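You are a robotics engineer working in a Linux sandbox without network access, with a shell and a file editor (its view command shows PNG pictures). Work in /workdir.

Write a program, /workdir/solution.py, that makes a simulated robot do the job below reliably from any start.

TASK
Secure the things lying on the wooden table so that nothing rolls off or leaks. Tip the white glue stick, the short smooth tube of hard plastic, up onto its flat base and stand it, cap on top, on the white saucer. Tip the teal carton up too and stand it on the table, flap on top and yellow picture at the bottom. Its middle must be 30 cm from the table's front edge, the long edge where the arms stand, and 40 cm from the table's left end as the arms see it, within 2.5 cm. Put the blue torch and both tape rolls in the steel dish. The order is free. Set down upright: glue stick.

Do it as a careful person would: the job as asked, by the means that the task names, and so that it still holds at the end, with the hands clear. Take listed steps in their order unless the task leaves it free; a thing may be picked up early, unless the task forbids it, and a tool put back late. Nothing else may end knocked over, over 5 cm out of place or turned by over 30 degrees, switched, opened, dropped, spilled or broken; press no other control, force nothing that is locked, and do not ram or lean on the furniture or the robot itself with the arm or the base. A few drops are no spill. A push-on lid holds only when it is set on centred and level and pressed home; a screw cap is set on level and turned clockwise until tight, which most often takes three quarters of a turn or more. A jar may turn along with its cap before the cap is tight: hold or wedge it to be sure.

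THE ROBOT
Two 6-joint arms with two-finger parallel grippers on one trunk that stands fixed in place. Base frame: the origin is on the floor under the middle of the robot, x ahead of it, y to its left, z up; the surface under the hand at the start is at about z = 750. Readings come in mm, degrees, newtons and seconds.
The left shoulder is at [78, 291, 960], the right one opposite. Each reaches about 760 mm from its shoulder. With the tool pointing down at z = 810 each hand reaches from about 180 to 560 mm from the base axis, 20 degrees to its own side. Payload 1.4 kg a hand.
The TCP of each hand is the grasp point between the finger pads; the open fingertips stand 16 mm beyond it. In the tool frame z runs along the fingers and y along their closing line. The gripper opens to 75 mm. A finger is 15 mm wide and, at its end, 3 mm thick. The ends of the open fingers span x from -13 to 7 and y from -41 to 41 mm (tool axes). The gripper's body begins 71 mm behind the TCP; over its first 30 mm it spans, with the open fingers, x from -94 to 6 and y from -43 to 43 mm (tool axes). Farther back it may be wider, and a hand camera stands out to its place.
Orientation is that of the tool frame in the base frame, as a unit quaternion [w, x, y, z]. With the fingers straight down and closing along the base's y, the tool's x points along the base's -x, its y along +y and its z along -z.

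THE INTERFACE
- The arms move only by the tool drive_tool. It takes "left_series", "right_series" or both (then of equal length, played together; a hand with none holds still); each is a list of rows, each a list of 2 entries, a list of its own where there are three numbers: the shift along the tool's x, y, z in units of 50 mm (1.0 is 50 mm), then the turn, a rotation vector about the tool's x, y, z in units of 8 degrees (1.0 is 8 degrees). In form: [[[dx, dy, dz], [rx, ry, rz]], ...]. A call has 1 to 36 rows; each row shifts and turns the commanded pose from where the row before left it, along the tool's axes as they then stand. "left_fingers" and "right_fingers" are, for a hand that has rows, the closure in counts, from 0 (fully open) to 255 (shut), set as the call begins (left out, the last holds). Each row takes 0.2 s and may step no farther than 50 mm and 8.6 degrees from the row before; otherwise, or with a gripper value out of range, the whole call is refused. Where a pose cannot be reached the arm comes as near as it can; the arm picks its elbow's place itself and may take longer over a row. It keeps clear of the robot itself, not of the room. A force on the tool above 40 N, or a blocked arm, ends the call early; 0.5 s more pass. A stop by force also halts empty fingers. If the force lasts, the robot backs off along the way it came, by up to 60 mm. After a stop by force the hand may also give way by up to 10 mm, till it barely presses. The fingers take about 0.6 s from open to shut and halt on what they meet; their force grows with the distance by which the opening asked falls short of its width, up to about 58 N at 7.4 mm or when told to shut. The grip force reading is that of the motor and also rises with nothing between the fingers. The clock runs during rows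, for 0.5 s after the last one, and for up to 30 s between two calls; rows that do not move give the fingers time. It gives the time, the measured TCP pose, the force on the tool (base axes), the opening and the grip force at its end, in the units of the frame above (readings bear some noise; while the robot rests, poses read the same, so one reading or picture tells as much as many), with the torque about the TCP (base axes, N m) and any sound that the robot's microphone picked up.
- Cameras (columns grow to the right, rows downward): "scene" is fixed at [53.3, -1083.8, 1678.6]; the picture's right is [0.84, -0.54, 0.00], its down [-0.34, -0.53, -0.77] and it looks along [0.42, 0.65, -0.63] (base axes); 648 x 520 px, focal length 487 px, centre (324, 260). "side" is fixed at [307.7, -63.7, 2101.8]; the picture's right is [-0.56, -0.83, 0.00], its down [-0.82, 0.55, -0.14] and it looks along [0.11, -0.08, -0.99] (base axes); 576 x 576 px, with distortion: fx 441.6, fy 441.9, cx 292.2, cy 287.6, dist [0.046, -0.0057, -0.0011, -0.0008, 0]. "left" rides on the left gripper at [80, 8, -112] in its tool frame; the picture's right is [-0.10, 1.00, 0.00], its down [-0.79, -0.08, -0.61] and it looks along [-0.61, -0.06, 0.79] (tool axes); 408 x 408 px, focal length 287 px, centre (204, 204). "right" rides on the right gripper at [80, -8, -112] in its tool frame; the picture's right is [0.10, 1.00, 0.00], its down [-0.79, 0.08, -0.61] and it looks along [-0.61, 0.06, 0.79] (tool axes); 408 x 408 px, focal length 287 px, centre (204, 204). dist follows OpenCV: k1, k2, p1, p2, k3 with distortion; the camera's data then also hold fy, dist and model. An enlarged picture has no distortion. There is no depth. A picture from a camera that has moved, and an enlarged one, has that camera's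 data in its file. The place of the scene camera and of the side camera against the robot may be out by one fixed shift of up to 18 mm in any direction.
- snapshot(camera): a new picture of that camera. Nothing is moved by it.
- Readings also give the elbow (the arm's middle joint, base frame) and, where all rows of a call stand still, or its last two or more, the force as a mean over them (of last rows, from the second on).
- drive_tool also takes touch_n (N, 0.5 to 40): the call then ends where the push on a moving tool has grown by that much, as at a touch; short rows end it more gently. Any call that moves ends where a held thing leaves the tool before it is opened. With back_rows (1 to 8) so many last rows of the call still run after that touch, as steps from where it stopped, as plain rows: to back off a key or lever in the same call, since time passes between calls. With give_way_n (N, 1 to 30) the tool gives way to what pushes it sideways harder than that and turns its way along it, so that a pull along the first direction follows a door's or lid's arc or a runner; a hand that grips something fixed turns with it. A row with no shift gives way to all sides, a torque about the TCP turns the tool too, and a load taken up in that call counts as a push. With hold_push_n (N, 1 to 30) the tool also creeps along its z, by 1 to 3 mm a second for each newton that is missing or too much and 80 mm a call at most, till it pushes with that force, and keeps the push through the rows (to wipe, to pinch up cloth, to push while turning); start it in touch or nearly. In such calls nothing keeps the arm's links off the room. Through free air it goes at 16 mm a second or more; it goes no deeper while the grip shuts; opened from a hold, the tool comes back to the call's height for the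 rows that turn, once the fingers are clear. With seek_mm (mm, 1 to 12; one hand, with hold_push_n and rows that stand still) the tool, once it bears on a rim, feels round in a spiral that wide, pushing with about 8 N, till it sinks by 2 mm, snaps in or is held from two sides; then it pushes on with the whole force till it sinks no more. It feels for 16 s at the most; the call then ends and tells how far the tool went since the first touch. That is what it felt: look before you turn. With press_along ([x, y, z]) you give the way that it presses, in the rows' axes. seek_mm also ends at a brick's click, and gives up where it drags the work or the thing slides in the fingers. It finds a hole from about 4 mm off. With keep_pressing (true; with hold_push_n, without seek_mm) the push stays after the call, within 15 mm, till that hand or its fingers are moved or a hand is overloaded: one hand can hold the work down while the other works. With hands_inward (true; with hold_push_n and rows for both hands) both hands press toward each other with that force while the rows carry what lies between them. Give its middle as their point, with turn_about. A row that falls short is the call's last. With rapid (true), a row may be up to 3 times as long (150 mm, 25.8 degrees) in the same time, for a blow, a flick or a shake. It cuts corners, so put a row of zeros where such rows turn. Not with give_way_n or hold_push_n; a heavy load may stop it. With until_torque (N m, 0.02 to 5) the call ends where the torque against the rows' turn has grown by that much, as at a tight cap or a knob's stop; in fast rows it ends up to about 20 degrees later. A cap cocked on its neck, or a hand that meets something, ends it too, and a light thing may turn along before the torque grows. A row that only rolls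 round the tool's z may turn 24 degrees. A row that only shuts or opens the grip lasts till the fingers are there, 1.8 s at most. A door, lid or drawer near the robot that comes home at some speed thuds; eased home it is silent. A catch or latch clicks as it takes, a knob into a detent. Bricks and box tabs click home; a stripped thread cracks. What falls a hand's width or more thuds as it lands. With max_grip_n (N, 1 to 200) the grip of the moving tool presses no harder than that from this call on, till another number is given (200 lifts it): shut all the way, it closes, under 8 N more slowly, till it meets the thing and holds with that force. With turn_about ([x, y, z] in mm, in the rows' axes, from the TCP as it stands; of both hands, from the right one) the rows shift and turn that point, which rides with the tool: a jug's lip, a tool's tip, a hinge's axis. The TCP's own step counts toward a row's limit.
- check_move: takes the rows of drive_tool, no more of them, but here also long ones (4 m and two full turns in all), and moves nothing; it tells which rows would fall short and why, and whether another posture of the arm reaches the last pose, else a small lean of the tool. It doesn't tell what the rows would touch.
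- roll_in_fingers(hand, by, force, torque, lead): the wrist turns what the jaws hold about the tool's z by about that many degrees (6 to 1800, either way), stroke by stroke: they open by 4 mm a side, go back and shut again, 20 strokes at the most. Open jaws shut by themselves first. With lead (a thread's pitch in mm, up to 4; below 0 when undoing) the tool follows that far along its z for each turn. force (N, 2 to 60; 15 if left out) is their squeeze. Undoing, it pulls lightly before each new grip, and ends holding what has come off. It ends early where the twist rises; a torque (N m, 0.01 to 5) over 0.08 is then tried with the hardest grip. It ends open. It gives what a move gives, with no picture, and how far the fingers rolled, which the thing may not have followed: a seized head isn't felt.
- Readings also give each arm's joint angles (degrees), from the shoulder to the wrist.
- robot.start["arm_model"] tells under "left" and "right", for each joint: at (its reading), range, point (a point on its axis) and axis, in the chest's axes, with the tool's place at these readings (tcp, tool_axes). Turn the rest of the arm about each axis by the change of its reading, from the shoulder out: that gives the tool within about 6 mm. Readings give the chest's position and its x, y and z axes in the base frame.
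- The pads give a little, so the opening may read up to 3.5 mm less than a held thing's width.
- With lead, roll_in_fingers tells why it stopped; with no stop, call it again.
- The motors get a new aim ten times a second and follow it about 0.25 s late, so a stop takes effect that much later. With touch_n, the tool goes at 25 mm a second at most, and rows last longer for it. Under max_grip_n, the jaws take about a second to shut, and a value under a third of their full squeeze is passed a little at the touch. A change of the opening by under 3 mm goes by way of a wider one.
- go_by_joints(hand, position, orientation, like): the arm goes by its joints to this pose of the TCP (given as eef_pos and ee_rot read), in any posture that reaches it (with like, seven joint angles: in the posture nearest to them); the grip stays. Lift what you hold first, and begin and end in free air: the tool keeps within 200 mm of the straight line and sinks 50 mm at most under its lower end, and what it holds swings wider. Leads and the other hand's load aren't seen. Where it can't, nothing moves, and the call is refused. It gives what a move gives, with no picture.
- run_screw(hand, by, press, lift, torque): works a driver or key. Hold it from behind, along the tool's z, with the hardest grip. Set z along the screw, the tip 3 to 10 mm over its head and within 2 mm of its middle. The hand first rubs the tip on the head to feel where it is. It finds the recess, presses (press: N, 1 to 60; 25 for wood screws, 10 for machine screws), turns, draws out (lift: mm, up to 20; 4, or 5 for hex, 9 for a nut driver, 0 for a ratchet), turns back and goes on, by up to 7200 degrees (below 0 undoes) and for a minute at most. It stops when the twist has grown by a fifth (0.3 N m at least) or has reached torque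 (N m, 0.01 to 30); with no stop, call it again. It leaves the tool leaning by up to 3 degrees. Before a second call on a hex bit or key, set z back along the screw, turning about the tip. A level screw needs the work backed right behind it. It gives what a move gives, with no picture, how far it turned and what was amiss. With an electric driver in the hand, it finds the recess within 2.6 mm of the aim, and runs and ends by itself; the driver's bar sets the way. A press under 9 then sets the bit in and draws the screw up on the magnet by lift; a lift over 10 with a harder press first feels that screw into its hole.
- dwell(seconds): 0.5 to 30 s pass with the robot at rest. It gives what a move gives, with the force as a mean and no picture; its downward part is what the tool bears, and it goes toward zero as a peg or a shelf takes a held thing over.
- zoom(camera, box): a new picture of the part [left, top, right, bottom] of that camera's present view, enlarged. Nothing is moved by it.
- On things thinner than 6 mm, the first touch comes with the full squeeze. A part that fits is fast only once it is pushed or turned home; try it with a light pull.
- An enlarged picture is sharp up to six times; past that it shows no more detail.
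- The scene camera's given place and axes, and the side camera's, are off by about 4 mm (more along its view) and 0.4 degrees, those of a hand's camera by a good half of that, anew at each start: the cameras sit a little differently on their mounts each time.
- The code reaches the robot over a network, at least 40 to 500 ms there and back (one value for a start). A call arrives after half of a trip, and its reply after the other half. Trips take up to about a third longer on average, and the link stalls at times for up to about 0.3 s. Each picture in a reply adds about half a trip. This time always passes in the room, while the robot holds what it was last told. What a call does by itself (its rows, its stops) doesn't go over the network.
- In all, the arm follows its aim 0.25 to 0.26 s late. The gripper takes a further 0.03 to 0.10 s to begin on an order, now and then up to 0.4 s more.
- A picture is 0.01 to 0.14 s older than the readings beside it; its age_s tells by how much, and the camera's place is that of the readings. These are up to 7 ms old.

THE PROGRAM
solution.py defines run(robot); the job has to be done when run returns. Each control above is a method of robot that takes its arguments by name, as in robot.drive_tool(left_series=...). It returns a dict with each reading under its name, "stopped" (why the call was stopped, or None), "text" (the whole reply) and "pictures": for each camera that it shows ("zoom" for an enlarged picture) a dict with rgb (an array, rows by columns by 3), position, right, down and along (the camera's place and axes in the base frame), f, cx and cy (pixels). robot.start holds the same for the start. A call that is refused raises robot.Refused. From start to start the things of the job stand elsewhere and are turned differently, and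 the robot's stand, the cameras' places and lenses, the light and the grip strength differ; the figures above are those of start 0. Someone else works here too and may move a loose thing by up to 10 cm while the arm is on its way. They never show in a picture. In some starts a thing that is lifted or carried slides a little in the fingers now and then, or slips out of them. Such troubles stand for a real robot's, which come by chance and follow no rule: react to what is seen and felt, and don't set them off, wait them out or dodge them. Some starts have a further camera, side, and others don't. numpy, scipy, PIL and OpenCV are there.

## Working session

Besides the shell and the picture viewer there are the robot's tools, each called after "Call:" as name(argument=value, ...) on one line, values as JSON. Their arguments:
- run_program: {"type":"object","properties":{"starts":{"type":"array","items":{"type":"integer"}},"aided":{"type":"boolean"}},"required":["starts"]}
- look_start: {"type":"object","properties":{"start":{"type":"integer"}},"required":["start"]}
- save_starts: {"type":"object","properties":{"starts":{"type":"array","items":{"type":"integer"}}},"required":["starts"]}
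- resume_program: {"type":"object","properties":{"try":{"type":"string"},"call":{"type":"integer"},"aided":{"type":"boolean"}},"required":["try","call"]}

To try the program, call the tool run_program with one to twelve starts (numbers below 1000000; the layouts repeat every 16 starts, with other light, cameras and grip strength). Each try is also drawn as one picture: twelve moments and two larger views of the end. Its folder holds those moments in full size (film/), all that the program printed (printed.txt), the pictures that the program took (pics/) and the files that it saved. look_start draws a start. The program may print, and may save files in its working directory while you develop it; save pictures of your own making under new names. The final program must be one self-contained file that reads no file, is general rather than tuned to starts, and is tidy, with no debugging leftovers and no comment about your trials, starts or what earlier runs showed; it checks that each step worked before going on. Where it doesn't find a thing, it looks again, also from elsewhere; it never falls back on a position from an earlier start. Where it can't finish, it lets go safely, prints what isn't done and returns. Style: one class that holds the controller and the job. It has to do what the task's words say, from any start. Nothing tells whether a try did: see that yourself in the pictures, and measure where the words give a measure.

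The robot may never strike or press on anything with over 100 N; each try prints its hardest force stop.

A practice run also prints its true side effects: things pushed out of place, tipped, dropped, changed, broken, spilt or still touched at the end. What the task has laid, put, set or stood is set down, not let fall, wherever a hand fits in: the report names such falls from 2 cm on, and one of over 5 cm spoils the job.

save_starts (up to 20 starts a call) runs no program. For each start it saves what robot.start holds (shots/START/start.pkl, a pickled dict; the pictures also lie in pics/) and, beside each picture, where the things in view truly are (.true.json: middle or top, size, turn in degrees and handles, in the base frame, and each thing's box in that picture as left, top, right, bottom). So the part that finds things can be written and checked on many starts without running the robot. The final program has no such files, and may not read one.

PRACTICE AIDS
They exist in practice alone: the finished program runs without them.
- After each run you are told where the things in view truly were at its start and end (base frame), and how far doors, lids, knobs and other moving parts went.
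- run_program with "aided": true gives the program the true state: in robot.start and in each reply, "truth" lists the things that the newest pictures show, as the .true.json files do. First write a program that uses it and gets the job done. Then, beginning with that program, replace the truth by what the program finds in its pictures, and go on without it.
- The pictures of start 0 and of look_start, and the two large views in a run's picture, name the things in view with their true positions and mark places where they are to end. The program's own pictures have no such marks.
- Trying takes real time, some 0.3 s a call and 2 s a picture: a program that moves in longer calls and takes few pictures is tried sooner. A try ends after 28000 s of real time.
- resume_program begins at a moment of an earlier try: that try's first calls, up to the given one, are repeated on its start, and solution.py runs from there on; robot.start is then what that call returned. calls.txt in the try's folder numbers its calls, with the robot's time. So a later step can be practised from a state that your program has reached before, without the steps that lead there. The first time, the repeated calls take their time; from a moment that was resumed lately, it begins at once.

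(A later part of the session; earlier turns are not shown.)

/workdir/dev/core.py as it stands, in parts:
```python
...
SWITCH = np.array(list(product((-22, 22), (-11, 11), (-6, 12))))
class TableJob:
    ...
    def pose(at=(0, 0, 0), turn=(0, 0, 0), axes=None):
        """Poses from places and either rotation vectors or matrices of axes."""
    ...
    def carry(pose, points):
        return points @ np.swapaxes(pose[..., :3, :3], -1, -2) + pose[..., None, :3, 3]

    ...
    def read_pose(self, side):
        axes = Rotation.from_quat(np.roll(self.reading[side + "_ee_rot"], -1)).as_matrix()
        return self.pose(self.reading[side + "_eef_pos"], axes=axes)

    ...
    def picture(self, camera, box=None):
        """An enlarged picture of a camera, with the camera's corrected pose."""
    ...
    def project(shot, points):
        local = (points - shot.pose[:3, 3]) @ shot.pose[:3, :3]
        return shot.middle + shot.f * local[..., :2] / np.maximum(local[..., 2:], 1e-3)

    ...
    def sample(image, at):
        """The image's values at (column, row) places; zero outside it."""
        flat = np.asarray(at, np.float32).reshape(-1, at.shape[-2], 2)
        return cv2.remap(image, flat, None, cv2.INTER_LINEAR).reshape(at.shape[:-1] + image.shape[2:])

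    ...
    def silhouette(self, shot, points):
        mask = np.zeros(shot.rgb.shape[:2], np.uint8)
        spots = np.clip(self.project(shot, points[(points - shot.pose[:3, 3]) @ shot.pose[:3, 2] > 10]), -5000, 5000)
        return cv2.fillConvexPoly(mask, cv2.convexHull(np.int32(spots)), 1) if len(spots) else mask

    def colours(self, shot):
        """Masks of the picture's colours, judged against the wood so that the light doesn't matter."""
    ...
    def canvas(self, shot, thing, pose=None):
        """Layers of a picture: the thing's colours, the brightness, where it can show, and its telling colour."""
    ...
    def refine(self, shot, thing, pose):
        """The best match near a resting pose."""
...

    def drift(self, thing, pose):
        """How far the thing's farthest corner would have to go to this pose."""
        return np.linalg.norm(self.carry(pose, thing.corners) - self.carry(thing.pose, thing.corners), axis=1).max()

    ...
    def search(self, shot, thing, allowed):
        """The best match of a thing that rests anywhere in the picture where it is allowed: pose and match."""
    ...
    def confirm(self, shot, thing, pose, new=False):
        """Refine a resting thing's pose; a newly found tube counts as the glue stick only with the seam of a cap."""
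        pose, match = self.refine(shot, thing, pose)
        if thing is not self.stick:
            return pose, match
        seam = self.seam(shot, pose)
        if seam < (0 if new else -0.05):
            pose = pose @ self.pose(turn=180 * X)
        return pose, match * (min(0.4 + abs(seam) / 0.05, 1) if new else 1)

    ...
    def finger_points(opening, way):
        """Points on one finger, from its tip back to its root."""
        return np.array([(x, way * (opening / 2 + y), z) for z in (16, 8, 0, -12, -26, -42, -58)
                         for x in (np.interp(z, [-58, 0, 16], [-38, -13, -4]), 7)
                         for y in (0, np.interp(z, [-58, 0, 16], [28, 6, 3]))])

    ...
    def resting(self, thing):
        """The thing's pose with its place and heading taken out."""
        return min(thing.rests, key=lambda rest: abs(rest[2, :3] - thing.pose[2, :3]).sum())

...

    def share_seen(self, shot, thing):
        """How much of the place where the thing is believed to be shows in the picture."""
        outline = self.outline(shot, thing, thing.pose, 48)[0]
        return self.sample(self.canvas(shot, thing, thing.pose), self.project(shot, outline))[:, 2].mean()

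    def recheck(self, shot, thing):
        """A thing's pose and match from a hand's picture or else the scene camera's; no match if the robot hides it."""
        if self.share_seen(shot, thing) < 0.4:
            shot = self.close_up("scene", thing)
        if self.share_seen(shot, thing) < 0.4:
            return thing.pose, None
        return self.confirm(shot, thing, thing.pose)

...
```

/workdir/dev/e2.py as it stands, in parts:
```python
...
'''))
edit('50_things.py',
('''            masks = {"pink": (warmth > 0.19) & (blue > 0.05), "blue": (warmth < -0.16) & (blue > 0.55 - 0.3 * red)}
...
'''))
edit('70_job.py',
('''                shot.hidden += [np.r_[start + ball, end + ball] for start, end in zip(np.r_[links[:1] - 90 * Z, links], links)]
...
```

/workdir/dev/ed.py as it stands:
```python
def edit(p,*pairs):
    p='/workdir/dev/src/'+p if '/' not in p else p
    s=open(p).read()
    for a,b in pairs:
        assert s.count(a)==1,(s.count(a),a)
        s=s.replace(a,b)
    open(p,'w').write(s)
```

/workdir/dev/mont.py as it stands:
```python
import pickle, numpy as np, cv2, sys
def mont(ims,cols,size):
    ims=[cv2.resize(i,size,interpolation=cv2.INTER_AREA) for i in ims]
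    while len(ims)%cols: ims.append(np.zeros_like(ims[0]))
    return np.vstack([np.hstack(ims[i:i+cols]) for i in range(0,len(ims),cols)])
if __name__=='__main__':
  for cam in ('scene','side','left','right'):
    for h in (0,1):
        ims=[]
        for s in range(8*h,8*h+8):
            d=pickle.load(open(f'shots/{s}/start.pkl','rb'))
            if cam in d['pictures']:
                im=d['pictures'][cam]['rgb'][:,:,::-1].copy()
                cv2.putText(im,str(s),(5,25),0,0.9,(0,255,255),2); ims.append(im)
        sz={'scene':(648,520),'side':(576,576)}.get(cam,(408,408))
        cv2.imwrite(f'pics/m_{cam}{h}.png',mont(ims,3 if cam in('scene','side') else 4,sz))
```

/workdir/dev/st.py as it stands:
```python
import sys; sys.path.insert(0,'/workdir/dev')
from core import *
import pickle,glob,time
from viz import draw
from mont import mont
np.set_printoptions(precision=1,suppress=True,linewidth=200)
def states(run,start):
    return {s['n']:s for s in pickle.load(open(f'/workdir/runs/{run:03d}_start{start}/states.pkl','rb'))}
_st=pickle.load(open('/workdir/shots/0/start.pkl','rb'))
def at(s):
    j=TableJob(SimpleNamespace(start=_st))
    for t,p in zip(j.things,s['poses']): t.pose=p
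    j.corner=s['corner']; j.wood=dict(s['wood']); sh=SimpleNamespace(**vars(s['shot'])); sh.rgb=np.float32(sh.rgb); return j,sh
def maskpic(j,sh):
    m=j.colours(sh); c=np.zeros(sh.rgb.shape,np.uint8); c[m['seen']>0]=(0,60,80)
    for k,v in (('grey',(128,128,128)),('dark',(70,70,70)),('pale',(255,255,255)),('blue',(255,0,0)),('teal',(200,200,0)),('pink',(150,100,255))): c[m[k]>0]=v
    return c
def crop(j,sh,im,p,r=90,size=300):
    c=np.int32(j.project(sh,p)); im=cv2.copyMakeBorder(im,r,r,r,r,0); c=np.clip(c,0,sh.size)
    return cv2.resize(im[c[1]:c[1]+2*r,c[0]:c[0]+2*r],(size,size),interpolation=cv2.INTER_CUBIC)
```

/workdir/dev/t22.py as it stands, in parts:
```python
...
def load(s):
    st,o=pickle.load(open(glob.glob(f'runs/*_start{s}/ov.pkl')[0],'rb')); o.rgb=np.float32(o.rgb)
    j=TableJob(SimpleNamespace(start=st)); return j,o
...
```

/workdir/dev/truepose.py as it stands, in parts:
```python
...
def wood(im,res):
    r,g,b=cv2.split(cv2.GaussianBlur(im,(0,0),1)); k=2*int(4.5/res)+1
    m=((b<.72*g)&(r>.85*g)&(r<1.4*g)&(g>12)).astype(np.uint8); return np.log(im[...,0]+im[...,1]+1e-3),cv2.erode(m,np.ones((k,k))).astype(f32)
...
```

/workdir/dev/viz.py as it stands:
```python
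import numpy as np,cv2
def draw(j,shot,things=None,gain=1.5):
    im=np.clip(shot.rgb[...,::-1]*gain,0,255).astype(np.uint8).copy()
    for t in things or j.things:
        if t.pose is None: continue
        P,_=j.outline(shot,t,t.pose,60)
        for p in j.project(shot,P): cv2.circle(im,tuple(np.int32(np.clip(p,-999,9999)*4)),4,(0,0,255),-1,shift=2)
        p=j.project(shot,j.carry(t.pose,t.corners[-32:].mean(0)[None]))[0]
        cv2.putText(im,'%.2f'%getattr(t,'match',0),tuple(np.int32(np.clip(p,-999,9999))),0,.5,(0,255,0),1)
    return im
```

```bash
cd /workdir/dev; cat > t54.py <<'EOF'
from st import *
S=states(18,104); L=pickle.load(open('/workdir/runs/018_start104/log.pkl','rb'))
s=S[13]; j,sh=at(s); print(s['tag'])
def rp(i):
    j.reading=L[i][2]; return j.read_pose('right')
C=s['tool']['right']@np.linalg.inv(rp(139))
for i in range(143,152):
    T=C@rp(i); tr=[t for t in L[i][2]['truth'] if 'roll' in t['name'] and t['centre'][0]>340]
    print(i,T[:3,3],'x',T[:3,0].round(2).tolist(),'z',T[:3,2].round(2).tolist(),L[i][2]['right_width'],[(t['centre'],t.get('tilt')) for t in tr])
T=C@rp(149); print(np.c_[j.carry(T,j.finger_points(35.2,1)),j.carry(T,j.finger_points(35.2,-1))][::4])
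print('torch',j.torch.pose[:3,3],'dish',j.dish.pose[:3,3]); P=j.carry(j.torch.pose,SWITCH); print(P.min(0),P.max(0))
print((np.linalg.inv(j.resting(j.rolls[0]))@s['move']['grasp'])[:3,3], s['move']['grasp'][:3,3])
EOF
python3 t54.py; python3 - <<'EOF'
import cv2,sys,glob
sys.path.insert(0,'/workdir/dev')
from mont import mont
import numpy as np
fs=['/workdir/runs/016_start1/d07_scene.jpg']+sorted(glob.glob('/workdir/runs/018_start104/d13*'))
ims=[np.uint8(np.clip(cv2.imread(f)*1.8,0,255)) for f in fs]
cv2.imwrite('/workdir/pics/t.png',mont(ims,2,(800,800)))
EOF
```

```text
dishTraceback (most recent call last):
  File "/workdir/dev/t54.py", line 6, in <module>
    C=s['tool']['right']@np.linalg.inv(rp(139))
                                       ~~^^^^^
  File "/workdir/dev/t54.py", line 5, in rp
    j.reading=L[i][2]; return j.read_pose('right')
                              ~~~~~~~~~~~^^^^^^^^^
  File "/workdir/dev/core.py", line 229, in read_pose
    axes = Rotation.from_quat(np.roll(self.reading[side + "_ee_rot"], -1)).as_matrix()
                                      ~~~~~~~~~~~~^^^^^^^^^^^^^^^^^^
KeyError: 'right_ee_rot'
```

View /workdir/pics/t.png

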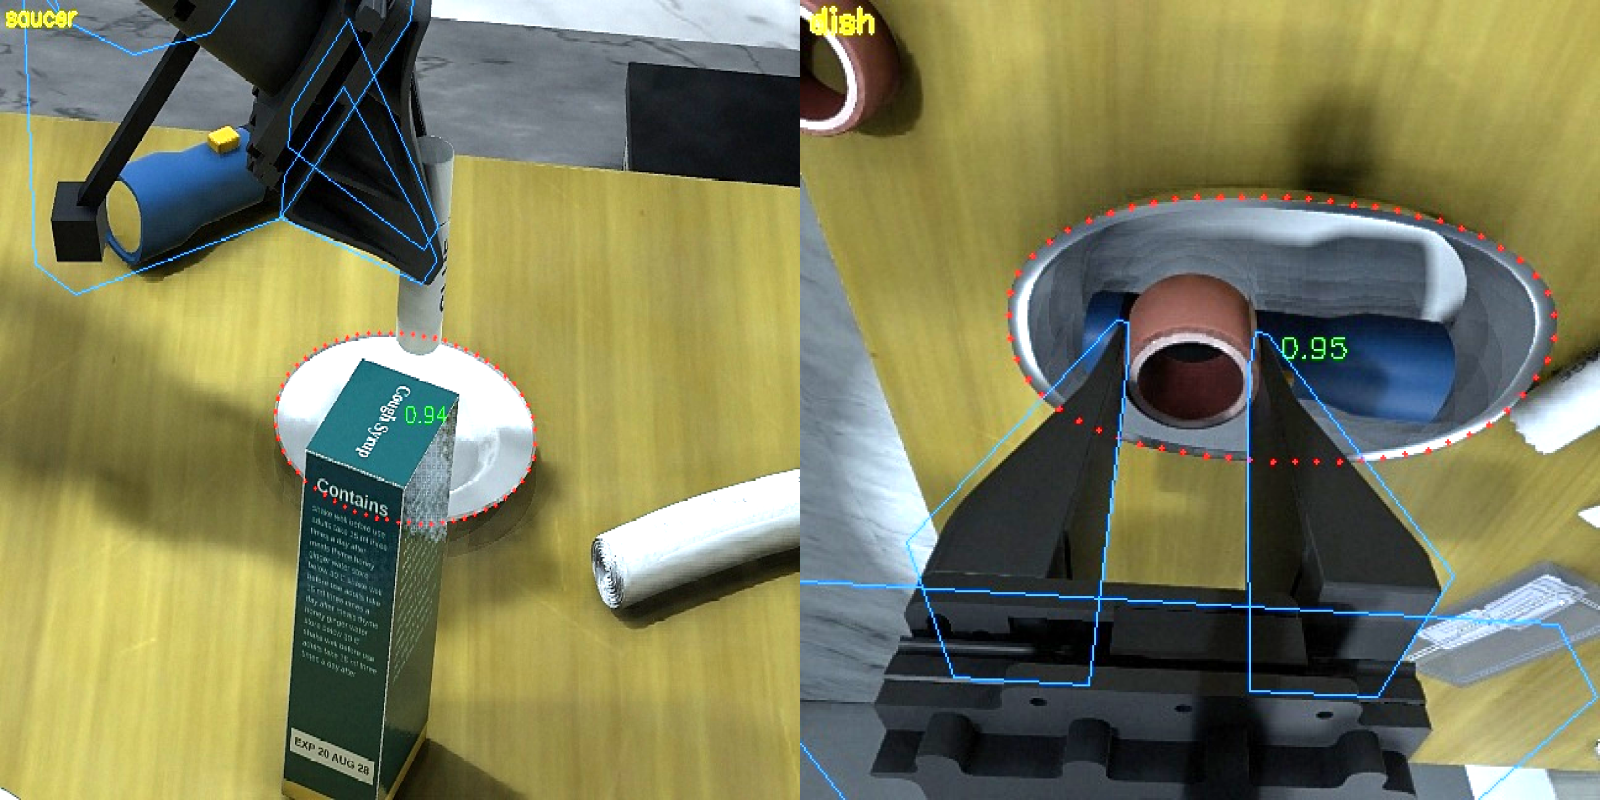

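```bash
cd /workdir/dev; cat > t55.py <<'EOF'
from st import *
C=[]
for d in sorted(glob.glob('/workdir/runs/01[0-8]_start*/states.pkl')):
    for s in pickle.load(open(d,'rb')):
        if s['shot'].camera=='scene' and s['tag']!='overview':
            for side,T in s['tool'].items():
                j,sh=at(s); p=j.project(sh,j.carry(T,np.array([[0,0,16.],[-60,0,-58]])))
                if (p>10).all() and (p<sh.size-10).all():
                    v=T[:3,3]-sh.pose[:3,3]; v/=np.linalg.norm(v); C.append((abs(v@T[:3,1]),d,s,side))
C.sort(key=lambda c:-c[0]); ims=[]
for a,d,s,side in C[:6]:
    print(round(a,2),d,s['n'],side,s['tag']); j,sh=at(s); T=s['tool'][side]
    c=j.project(sh,j.carry(T,np.array([[-25,0,-25.]])))[0]; r=75*sh.f/np.linalg.norm(T[:3,3]-sh.pose[:3,3]); k=300/r
    M=np.array([[k,0,300-k*c[0]],[0,k,300-k*c[1]]]); im=cv2.warpAffine(np.uint8(np.clip(255*(sh.rgb[...,::-1]/140)**0.6,0,255)),M,(600,600),flags=cv2.INTER_CUBIC)
    P=lambda q:np.int32((j.project(sh,j.carry(T,np.array(q,float)))-c)*k+300)
    for y,col in ((-10,(0,255,255)),(10,(255,255,0))):
        cv2.polylines(im,[P([(7,y,-58),(7,y,16),(-4,y,16),(-13,y,0),(-38,y,-58)])],False,col,1)
        for q in P([(x,y,z) for x in range(-70,1,10) for z in (0,-20,-40,-58)]): cv2.circle(im,tuple(map(int,q)),2,col,-1)
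    ims.append(im)
cv2.imwrite('/workdir/pics/t.png',mont(ims,3,(600,600)))
EOF
python3 t55.py; sed -i 's/rp(139)/rp(138)/' t54.py; python3 t54.py
```

```text
0.85 /workdir/runs/016_start1/states.pkl 7 left saucer
0.81 /workdir/runs/010_start17/states.pkl 46 right saucer
0.8 /workdir/runs/016_start2/states.pkl 7 right saucer
0.77 /workdir/runs/015_start7/states.pkl 19 left saucer
0.72 /workdir/runs/012_start31/states.pkl 11 right dish
0.69 /workdir/runs/015_start7/states.pkl 27 left saucer
dish
143 [ 382.7 -305.5  796.7] x [0.0, 1.0, -0.09] z [-0.0, -0.09, -1.0] 34.3 [([382.0, -297.0, 785.0], 0)]
144 [ 381.9 -305.5  787.9] x [0.0, 1.0, -0.09] z [0.0, -0.09, -1.0] 34.3 [([381.0, -297.0, 776.0], 0)]
145 [ 385.  -304.6  783.3] x [0.0, 1.0, -0.09] z [0.0, -0.09, -1.0] 34.3 [([384.0, -297.0, 772.0], 0)]
146 [ 385.1 -306.   780.4] x [0.0, 1.0, -0.09] z [0.01, -0.09, -1.0] 34.3 [([385.0, -297.0, 769.0], 0)]
147 [ 385.4 -304.7  779.9] x [-0.0, 1.0, -0.09] z [0.01, -0.09, -1.0] 34.3 [([385.0, -297.0, 769.0], 0)]
148 [ 385.8 -305.8  779.7] x [0.01, 1.0, -0.09] z [0.01, -0.09, -1.0] 34.3 [([385.0, -297.0, 769.0], 0)]
149 [ 385.8 -305.1  780.2] x [0.0, 1.0, -0.09] z [0.01, -0.09, -1.0] 34.3 [([385.0, -297.0, 769.0], 0)]
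150 [ 385.5 -305.   780.3] x [0.0, 1.0, -0.09] z [0.01, -0.09, -1.0] 43.5 [([385.0, -298.0, 766.0], 0)]
151 [ 383.6 -304.   831.8] x [0.0, 1.0, -0.09] z [0.0, -0.09, -1.0] 43.5 [([385.0, -298.0, 766.0], 0)]
[[ 403.5 -310.6  764.7  368.3 -310.5  764.5]
 [ 403.5 -314.3  773.1  368.3 -314.2  772.9]
 [ 403.4 -318.1  781.5  368.2 -318.   781.2]
 [ 403.3 -322.2  793.9  368.1 -322.   793.6]
 [ 403.2 -326.9  808.4  368.  -326.8  808.1]
 [ 403.  -332.3  824.9  367.8 -332.2  824.7]
 [ 402.9 -337.7  841.5  367.7 -337.6  841.3]]
torch [ 409.6 -338.3  771. ] dish [ 410.8 -329.1  750. ]
[ 402.7 -349.4  748.8] [ 422.5 -327.2  793.4]
[ 0.   0.  -0.5] [ 0.  0. 12.]
```

View /workdir/pics/t.png

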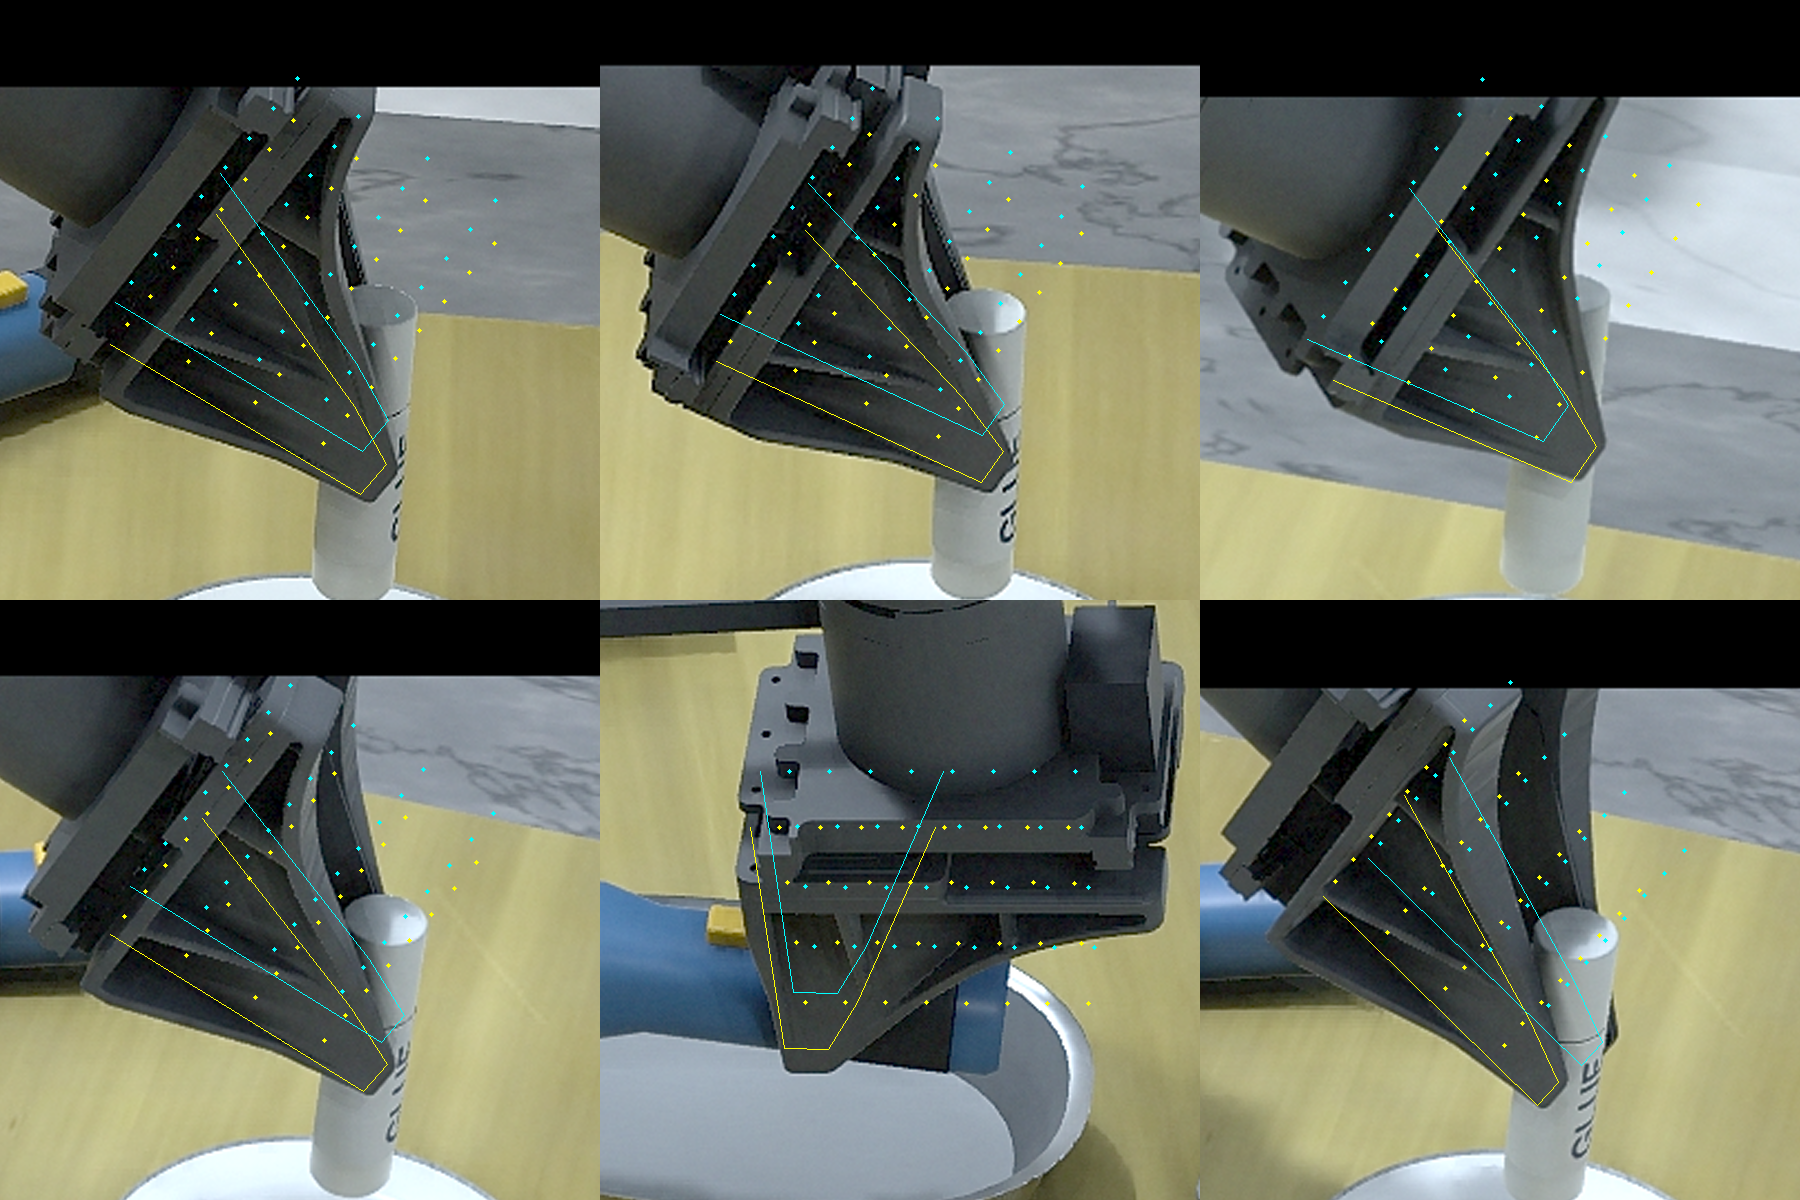

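```bash
cd /workdir/dev; cat > t56.py <<'EOF'
from st import *
ims=[]; k=5
E=np.array([(-5,16),(-12,8),(-19,0),(-27,-9),(-36,-18),(-47,-28),(-60,-37),(-75,-44),(-92,-49),(-92,-58),(7,-58),(7,16)],float)
for r,s,n,side in ((16,1,7,'left'),(10,17,46,'right'),(16,2,7,'right'),(15,7,19,'left'),(15,7,27,'left'),(12,31,11,'right')):
    s=states(r,s)[n]; j,sh=at(s); T=s['tool'][side]; y=np.sign((sh.pose[:3,3]-T[:3,3])@T[:3,1])*(14.5 if r==12 else 10)
    u,v=np.meshgrid(np.arange(600)/k-100,np.arange(500)/k-72)
    im=j.sample(sh.rgb,j.project(sh,j.carry(T,np.stack([u,0*u+y,v],-1))))
    im=np.ascontiguousarray(np.uint8(np.clip(255*(im[...,::-1]/140)**0.6,0,255)))
    for x in range(-100,21,10):
        for z in range(-70,30,10): cv2.circle(im,((x+100)*k,(z+72)*k),2 if x*z else 3,(0,255,255) if x*z else (0,0,255),-1)
    cv2.polylines(im,[np.int32((E+[100,72])*k)],True,(255,255,0),1); ims.append(im)
cv2.imwrite('/workdir/pics/t.png',mont(ims,3,(600,500)))
EOF
python3 t56.py
```

```text
(no output)
```

View /workdir/pics/t.png

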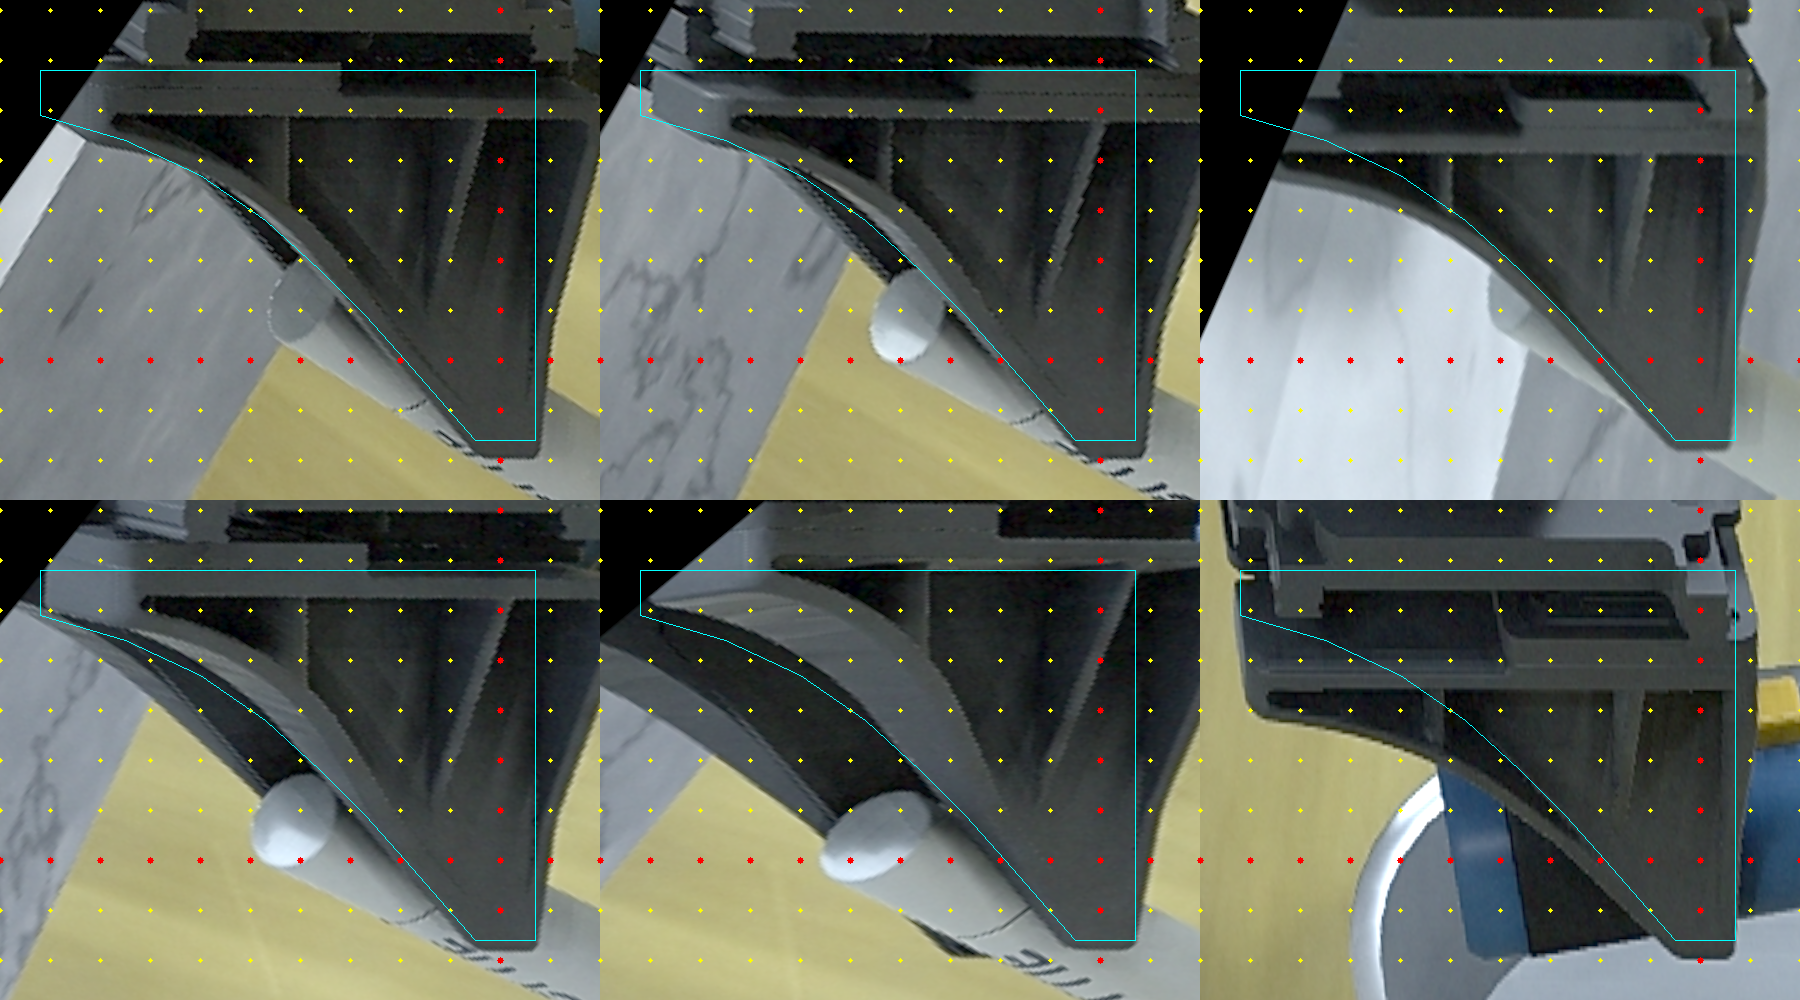

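```bash
cd /workdir/dev; cat > t57.py <<'EOF'
from st import *
np.set_printoptions(precision=2)
seen=set(); rows=[]
for d in sorted(glob.glob('/workdir/runs/01[0-8]_start*/states.pkl')):
    S=pickle.load(open(d,'rb'))
    for s in S:
        j,sh=at(s); m=j.colours(sh); rgb=(cv2.GaussianBlur(sh.rgb,(0,0),0.7)+0.5)/j.wood[sh.camera]
        r,b=np.log(rgb[...,0]/rgb[...,1]),np.log(rgb[...,2]/rgb[...,1]); w=r+0.22*b
        if s['tag'] not in('overview','tape roll') or (d,s['tag']) in seen or any(t.pose is None for t in j.rolls): continue
        seen.add((d,s['tag']))
        own=sum(j.silhouette(sh,j.carry(t.pose,t.corners)) for t in j.rolls if t.pose[0,3]<700)>0; p=m['pink']>0
        far=p&~(cv2.dilate(np.uint8(own),np.ones((31,31)))>0)
        if (p&own).sum()>50: print(d[14:26],s['tag'][:4],np.percentile(w[p&own],(5,50,75,95)),np.percentile(rgb[...,1][p&own],(5,50)),far.sum(),np.percentile(w[far],(5,25,50)) if far.sum()>300 else '')
EOF
python3 t57.py | awk 'NR%2==0' | head -45
```

```text
010_start16/ tape [0.22 0.46 0.72 0.92] [0.11 0.47] 6 
010_start17/ tape [0.21 0.45 0.55 0.61] [0.21 0.33] 0 
010_start18/ tape [0.23 0.47 0.79 0.94] [0.04 0.3 ] 43 
010_start19/ tape [0.24 0.51 0.84 1.  ] [0.08 0.29] 0 
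011_start20/ tape [0.23 0.42 0.52 0.63] [0.26 0.43] 4 
011_start21/ tape [0.22 0.47 0.56 0.73] [0.19 0.37] 4 
011_start22/ tape [0.22 0.42 0.55 0.65] [0.22 0.41] 0 
011_start23/ tape [0.22 0.45 0.66 0.79] [0.18 0.46] 0 
011_start24/ tape [0.21 0.4  0.52 0.6 ] [0.22 0.45] 0 
011_start25/ tape [0.22 0.43 0.7  0.9 ] [0.09 0.41] 0 
012_start27/ over [0.22 0.45 0.62 0.94] [0.07 0.3 ] 1940 [0.21 0.43 0.66]
012_start28/ over [0.21 0.48 0.74 0.9 ] [0.11 0.37] 2586 [0.2  0.29 0.94]
012_start29/ over [0.26 0.43 0.48 0.72] [0.16 0.32] 1381 [0.21 0.32 0.58]
012_start30/ over [0.24 0.48 0.75 0.88] [0.13 0.36] 1563 [0.19 0.2  0.22]
012_start31/ over [0.24 0.48 0.74 0.91] [0.11 0.34] 2595 [0.23 0.56 1.18]
014_start0/s over [0.24 0.48 0.7  0.88] [0.13 0.39] 5677 [0.23 0.74 1.2 ]
014_start3/s over [0.23 0.5  0.77 0.99] [0.07 0.27] 1813 [0.21 0.34 0.63]
015_start3/s over [0.23 0.5  0.77 0.99] [0.07 0.26] 1785 [0.22 0.34 0.66]
015_start6/s over [0.2  0.41 0.61 0.76] [0.13 0.4 ] 1801 [0.23 0.41 0.76]
015_start8/s over [0.24 0.47 0.73 0.92] [0.11 0.33] 5739 [0.27 0.88 1.21]
016_start1/s over [0.25 0.5  0.7  0.9 ] [0.11 0.26] 1989 [0.23 0.58 0.95]
016_start13/ over [0.25 0.48 0.65 0.78] [0.13 0.3 ] 565 [0.2  0.26 0.56]
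016_start2/s over [0.22 0.45 0.53 0.77] [0.13 0.36] 1674 [0.2  0.35 0.66]
018_start104 over [0.23 0.45 0.7  0.83] [0.13 0.29] 2077 [0.21 0.38 0.49]
```

```bash
cd /workdir/dev; cp core.py core17.py; cat > e3.py <<'EOF'
from ed import edit
edit('50_things.py',
('''        """Refine a resting thing's pose; a newly found tube counts as the glue stick only with the seam of a cap."""
        pose, match = self.refine(shot, thing, pose)
        if thing is not self.stick:
''','''        """Refine a resting thing's pose; a new find has to show well, and a new glue stick the seam of its cap."""
        pose, match = self.refine(shot, thing, pose)
        if new:
            match *= min(self.share_seen(shot, thing, pose) / 0.8, 1)
        if thing is not self.stick:
'''),
('''    def drift(self, thing, pose):
''','''    def share_seen(self, shot, thing, pose):
        """How much of the thing's outline would show in the picture."""
        outline = self.outline(shot, thing, pose, 48)[0]
        return self.sample(self.canvas(shot, thing, pose), self.project(shot, outline))[:, 2].mean()

    def drift(self, thing, pose):
'''))
edit('70_job.py',
('''    def share_seen(self, shot, thing):
        """How much of the place where the thing is believed to be shows in the picture."""
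        outline = self.outline(shot, thing, thing.pose, 48)[0]
        return self.sample(self.canvas(shot, thing, thing.pose), self.project(shot, outline))[:, 2].mean()

''',''),
('''        if self.share_seen(shot, thing) < 0.4:
            shot =''','''        if self.share_seen(shot, thing, thing.pose) < 0.4:
            shot ='''),
('''        if self.share_seen(shot, thing) < 0.4:
            return''','''        if self.share_seen(shot, thing, thing.pose) < 0.4:
            return'''))
EOF
python3 e3.py; cat src/*.py > core.py; cat > t58.py <<'EOF'
# true and best false match of each thing in first overviews
from st import *
out={}
for d in sorted(glob.glob('/workdir/runs/01[0-8]_start*/states.pkl'))[int(sys.argv[1])::2]:
    S=[s for s in pickle.load(open(d,'rb')) if s['tag']=='overview']
    if not S: continue
    j,sh=at(S[0]); line=d[14:26]; P=[t.pose for t in j.things]
    if '104' in d: P[6 if P[6][0,3]>700 else 5]=j.pose([269,-258,762.5])
    for k,t in enumerate(j.things):
        t.pose=P[k]
    for k,t in enumerate(j.things):
        if P[k] is None: line+=' | '+t.name[:3]+' none'; continue
        own=[P[i][:3,3] for i,u in enumerate(j.things) if u.name==t.name and P[i] is not None]
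        m=j.confirm(sh,t,P[k],True)[1]; line+=f' | {t.name[:3]} {m:.2f}'
        if k==6: continue
        t.pose=None
        p,f=j.search(sh,t,lambda q:np.all([np.linalg.norm((q-o)[...,:2],axis=-1)>45 for o in own],0)); t.pose=P[k]
        line+=f'/{f:.2f}'+(f'!{p[:2,3].round()}' if f>t.least-0.1 else '')
    print(line,flush=True)
EOF
(python3 t58.py 0 > /tmp/a0 & python3 t58.py 1 > /tmp/a1; wait); sort /tmp/a0 /tmp/a1 | sed 's/ | / /g'
```

```text
010_start16/ dis 0.92/0.43 sau 1.00/0.47 car 0.89/0.57 tor 0.87/0.33 glu none tap 0.91/0.00 tap 1.00
010_start17/ dis 0.89/0.35 sau 0.93/0.38 car 0.97/0.49 tor 0.75/0.48 glu 0.98/0.32 tap 0.92/0.37 tap 0.91
010_start18/ dis 0.95/0.35 sau 1.00/0.36 car 0.95/0.73![423.  -5.] tor 0.95/0.24 glu 1.00/0.30 tap 0.90/0.46 tap 0.93
010_start19/ dis 0.81/0.30 sau 1.00/0.34 car 0.93/0.75![438. 107.] tor 0.92/0.46 glu 0.98/0.25 tap 0.91/0.00 tap 0.91
011_start20/ dis 0.89/0.40 sau 0.99/0.40 car 0.86/0.52 tor 0.66/0.34 glu 0.97/0.36 tap 0.99/0.32 tap 0.78
011_start21/ dis 0.90/0.35 sau 1.00/0.35 car 0.96/0.71![401.  45.] tor 0.84/0.23 glu 1.00/0.50 tap 0.93/0.45 tap 0.89
011_start22/ dis 0.98/0.40 sau 1.00/0.37 car 0.90/0.53 tor 0.87/0.40 glu 0.94/0.33 tap 0.96/0.00 tap 0.94
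011_start23/ dis 0.96/0.29 sau 1.00/0.38 car 0.99/0.73![500.  58.] tor 0.89/0.21 glu 0.98/0.30 tap 0.98/0.00 tap 0.98
011_start24/ dis 0.95/0.45 sau 1.00/0.33 car 0.94/0.72![408.  -5.] tor 0.89/0.24 glu 1.00/0.29 tap 0.95/0.42 tap 0.82
011_start25/ dis 0.91/0.40 sau 1.00/0.46 car 0.96/0.73![488.  35.] tor 0.79/0.34 glu 0.89/0.34 tap 0.98/0.00 tap 0.93
012_start26/ dis 0.89/0.43 sau 0.98/0.37 car 0.97/0.61![642. 369.] tor 0.85/0.55![210. 234.] glu 1.00/0.30 tap 0.95/0.54 tap 0.96
012_start27/ dis 0.89/0.32 sau 0.99/0.33 car 0.96/0.74![457.  99.] tor 0.87/0.24 glu 0.98/0.25 tap 0.96/0.00 tap 0.94
012_start28/ dis 0.94/0.33 sau 0.99/0.38 car 0.94/0.78![400.  49.] tor 0.85/0.18 glu 1.00/0.28 tap 0.99/0.51 tap 0.95
012_start29/ dis 0.90/0.16 sau 1.00/0.45 car 0.91/0.60 tor 0.72/0.49![359. 393.] glu 0.83/0.27 tap 0.99/0.42 tap 0.97
012_start30/ dis 0.94/0.37 sau 1.00/0.34 car 0.97/0.70![444. 104.] tor 0.86/0.37 glu 1.00/0.30 tap 0.92/0.00 tap 0.93
012_start31/ dis 0.95/0.38 sau 1.00/0.34 car 0.90/0.58 tor 0.94/0.51![513. 402.] glu 1.00/0.32 tap 1.00/0.56![805.   8.] tap 0.99
014_start0/s dis 0.90/0.28 sau 0.99/0.42 car 0.97/0.66![363. -20.] tor 0.87/0.24 glu 1.00/0.30 tap 1.00/0.00 tap 0.99
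014_start1/s dis 0.92/0.43 sau 1.00/0.41 car 0.94/0.64![340.  48.] tor 0.79/0.47 glu 0.97/0.33 tap 0.92/0.47 tap 0.96
014_start3/s dis 0.91/0.35 sau 0.98/0.35 car 0.97/0.74![442. 104.] tor 0.89/0.30 glu 1.00/0.25 tap 0.87/0.42 tap 0.80
014_start4/s dis 0.90/0.36 sau 0.99/0.35 car 0.95/0.72![394.  98.] tor 0.80/0.28 glu 0.97/0.28 tap 1.00/0.43 tap 0.93
015_start3/s dis 0.91/0.32 sau 0.96/0.36 car 0.99/0.71![480. 111.] tor 0.88/0.35 glu 1.00/0.25 tap 0.88/0.42 tap 0.84
015_start4/s dis 0.90/0.41 sau 0.99/0.34 car 0.93/0.75![394. 100.] tor 0.78/0.31 glu 0.97/0.28 tap 1.00/0.42 tap 0.94
015_start6/s dis 0.91/0.33 sau 1.00/0.37 car 0.94/0.72![454.  94.] tor 0.90/0.40 glu 0.98/0.32 tap 0.99/0.00 tap 0.87
015_start7/s dis 0.89/0.39 sau 1.00/0.41 car 0.90/0.55 tor 0.87/0.26 glu 0.94/0.28 tap 1.00/0.00 tap 0.99
015_start8/s dis 0.94/0.31 sau 1.00/0.34 car 0.97/0.66![357. -67.] tor 0.85/0.48![427. 270.] glu 0.99/0.32 tap 1.00/0.00 tap 0.99
015_start9/s dis 0.80/0.30 sau 1.00/0.38 car 0.93/0.54 tor 0.83/0.20 glu 0.94/0.25 tap 1.00/0.00 tap 0.98
016_start1/s dis 0.94/0.43 sau 1.00/0.43 car 0.94/0.48 tor 0.76/0.43 glu 0.99/0.30 tap 0.97/0.49 tap 0.91
016_start10/ dis 0.80/0.39 sau 1.00/0.37 car 0.97/0.74![346.  39.] tor 0.91/0.50![213. 234.] glu 1.00/0.35 tap 0.99/0.57![ 750. -137.] tap 0.98
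016_start13/ dis 0.87/0.30 sau 1.00/0.48 car 0.93/0.57 tor 0.76/0.45 glu 0.93/0.30 tap 0.95/0.00 tap 0.88
016_start15/ dis 0.97/0.35 sau 1.00/0.37 car 0.95/0.66![415. 103.] tor 0.86/0.47 glu 0.99/0.26 tap 0.96/0.00 tap 0.87
016_start2/s dis 0.91/0.48 sau 1.00/0.45 car 0.89/0.67![ 247. -464.] tor 0.82/0.26 glu 0.91/0.28 tap 0.97/0.51 tap 1.00
016_start4/s dis 0.91/0.40 sau 1.00/0.36 car 0.94/0.74![393.  99.] tor 0.81/0.38 glu 0.97/0.29 tap 1.00/0.41 tap 0.93
018_start104 dis 0.93/0.40 sau 0.95/0.37 car 0.97/0.69![399.  -5.] tor 0.87/0.29 glu 1.00/0.22 tap 0.89/0.53 tap 0.85
```

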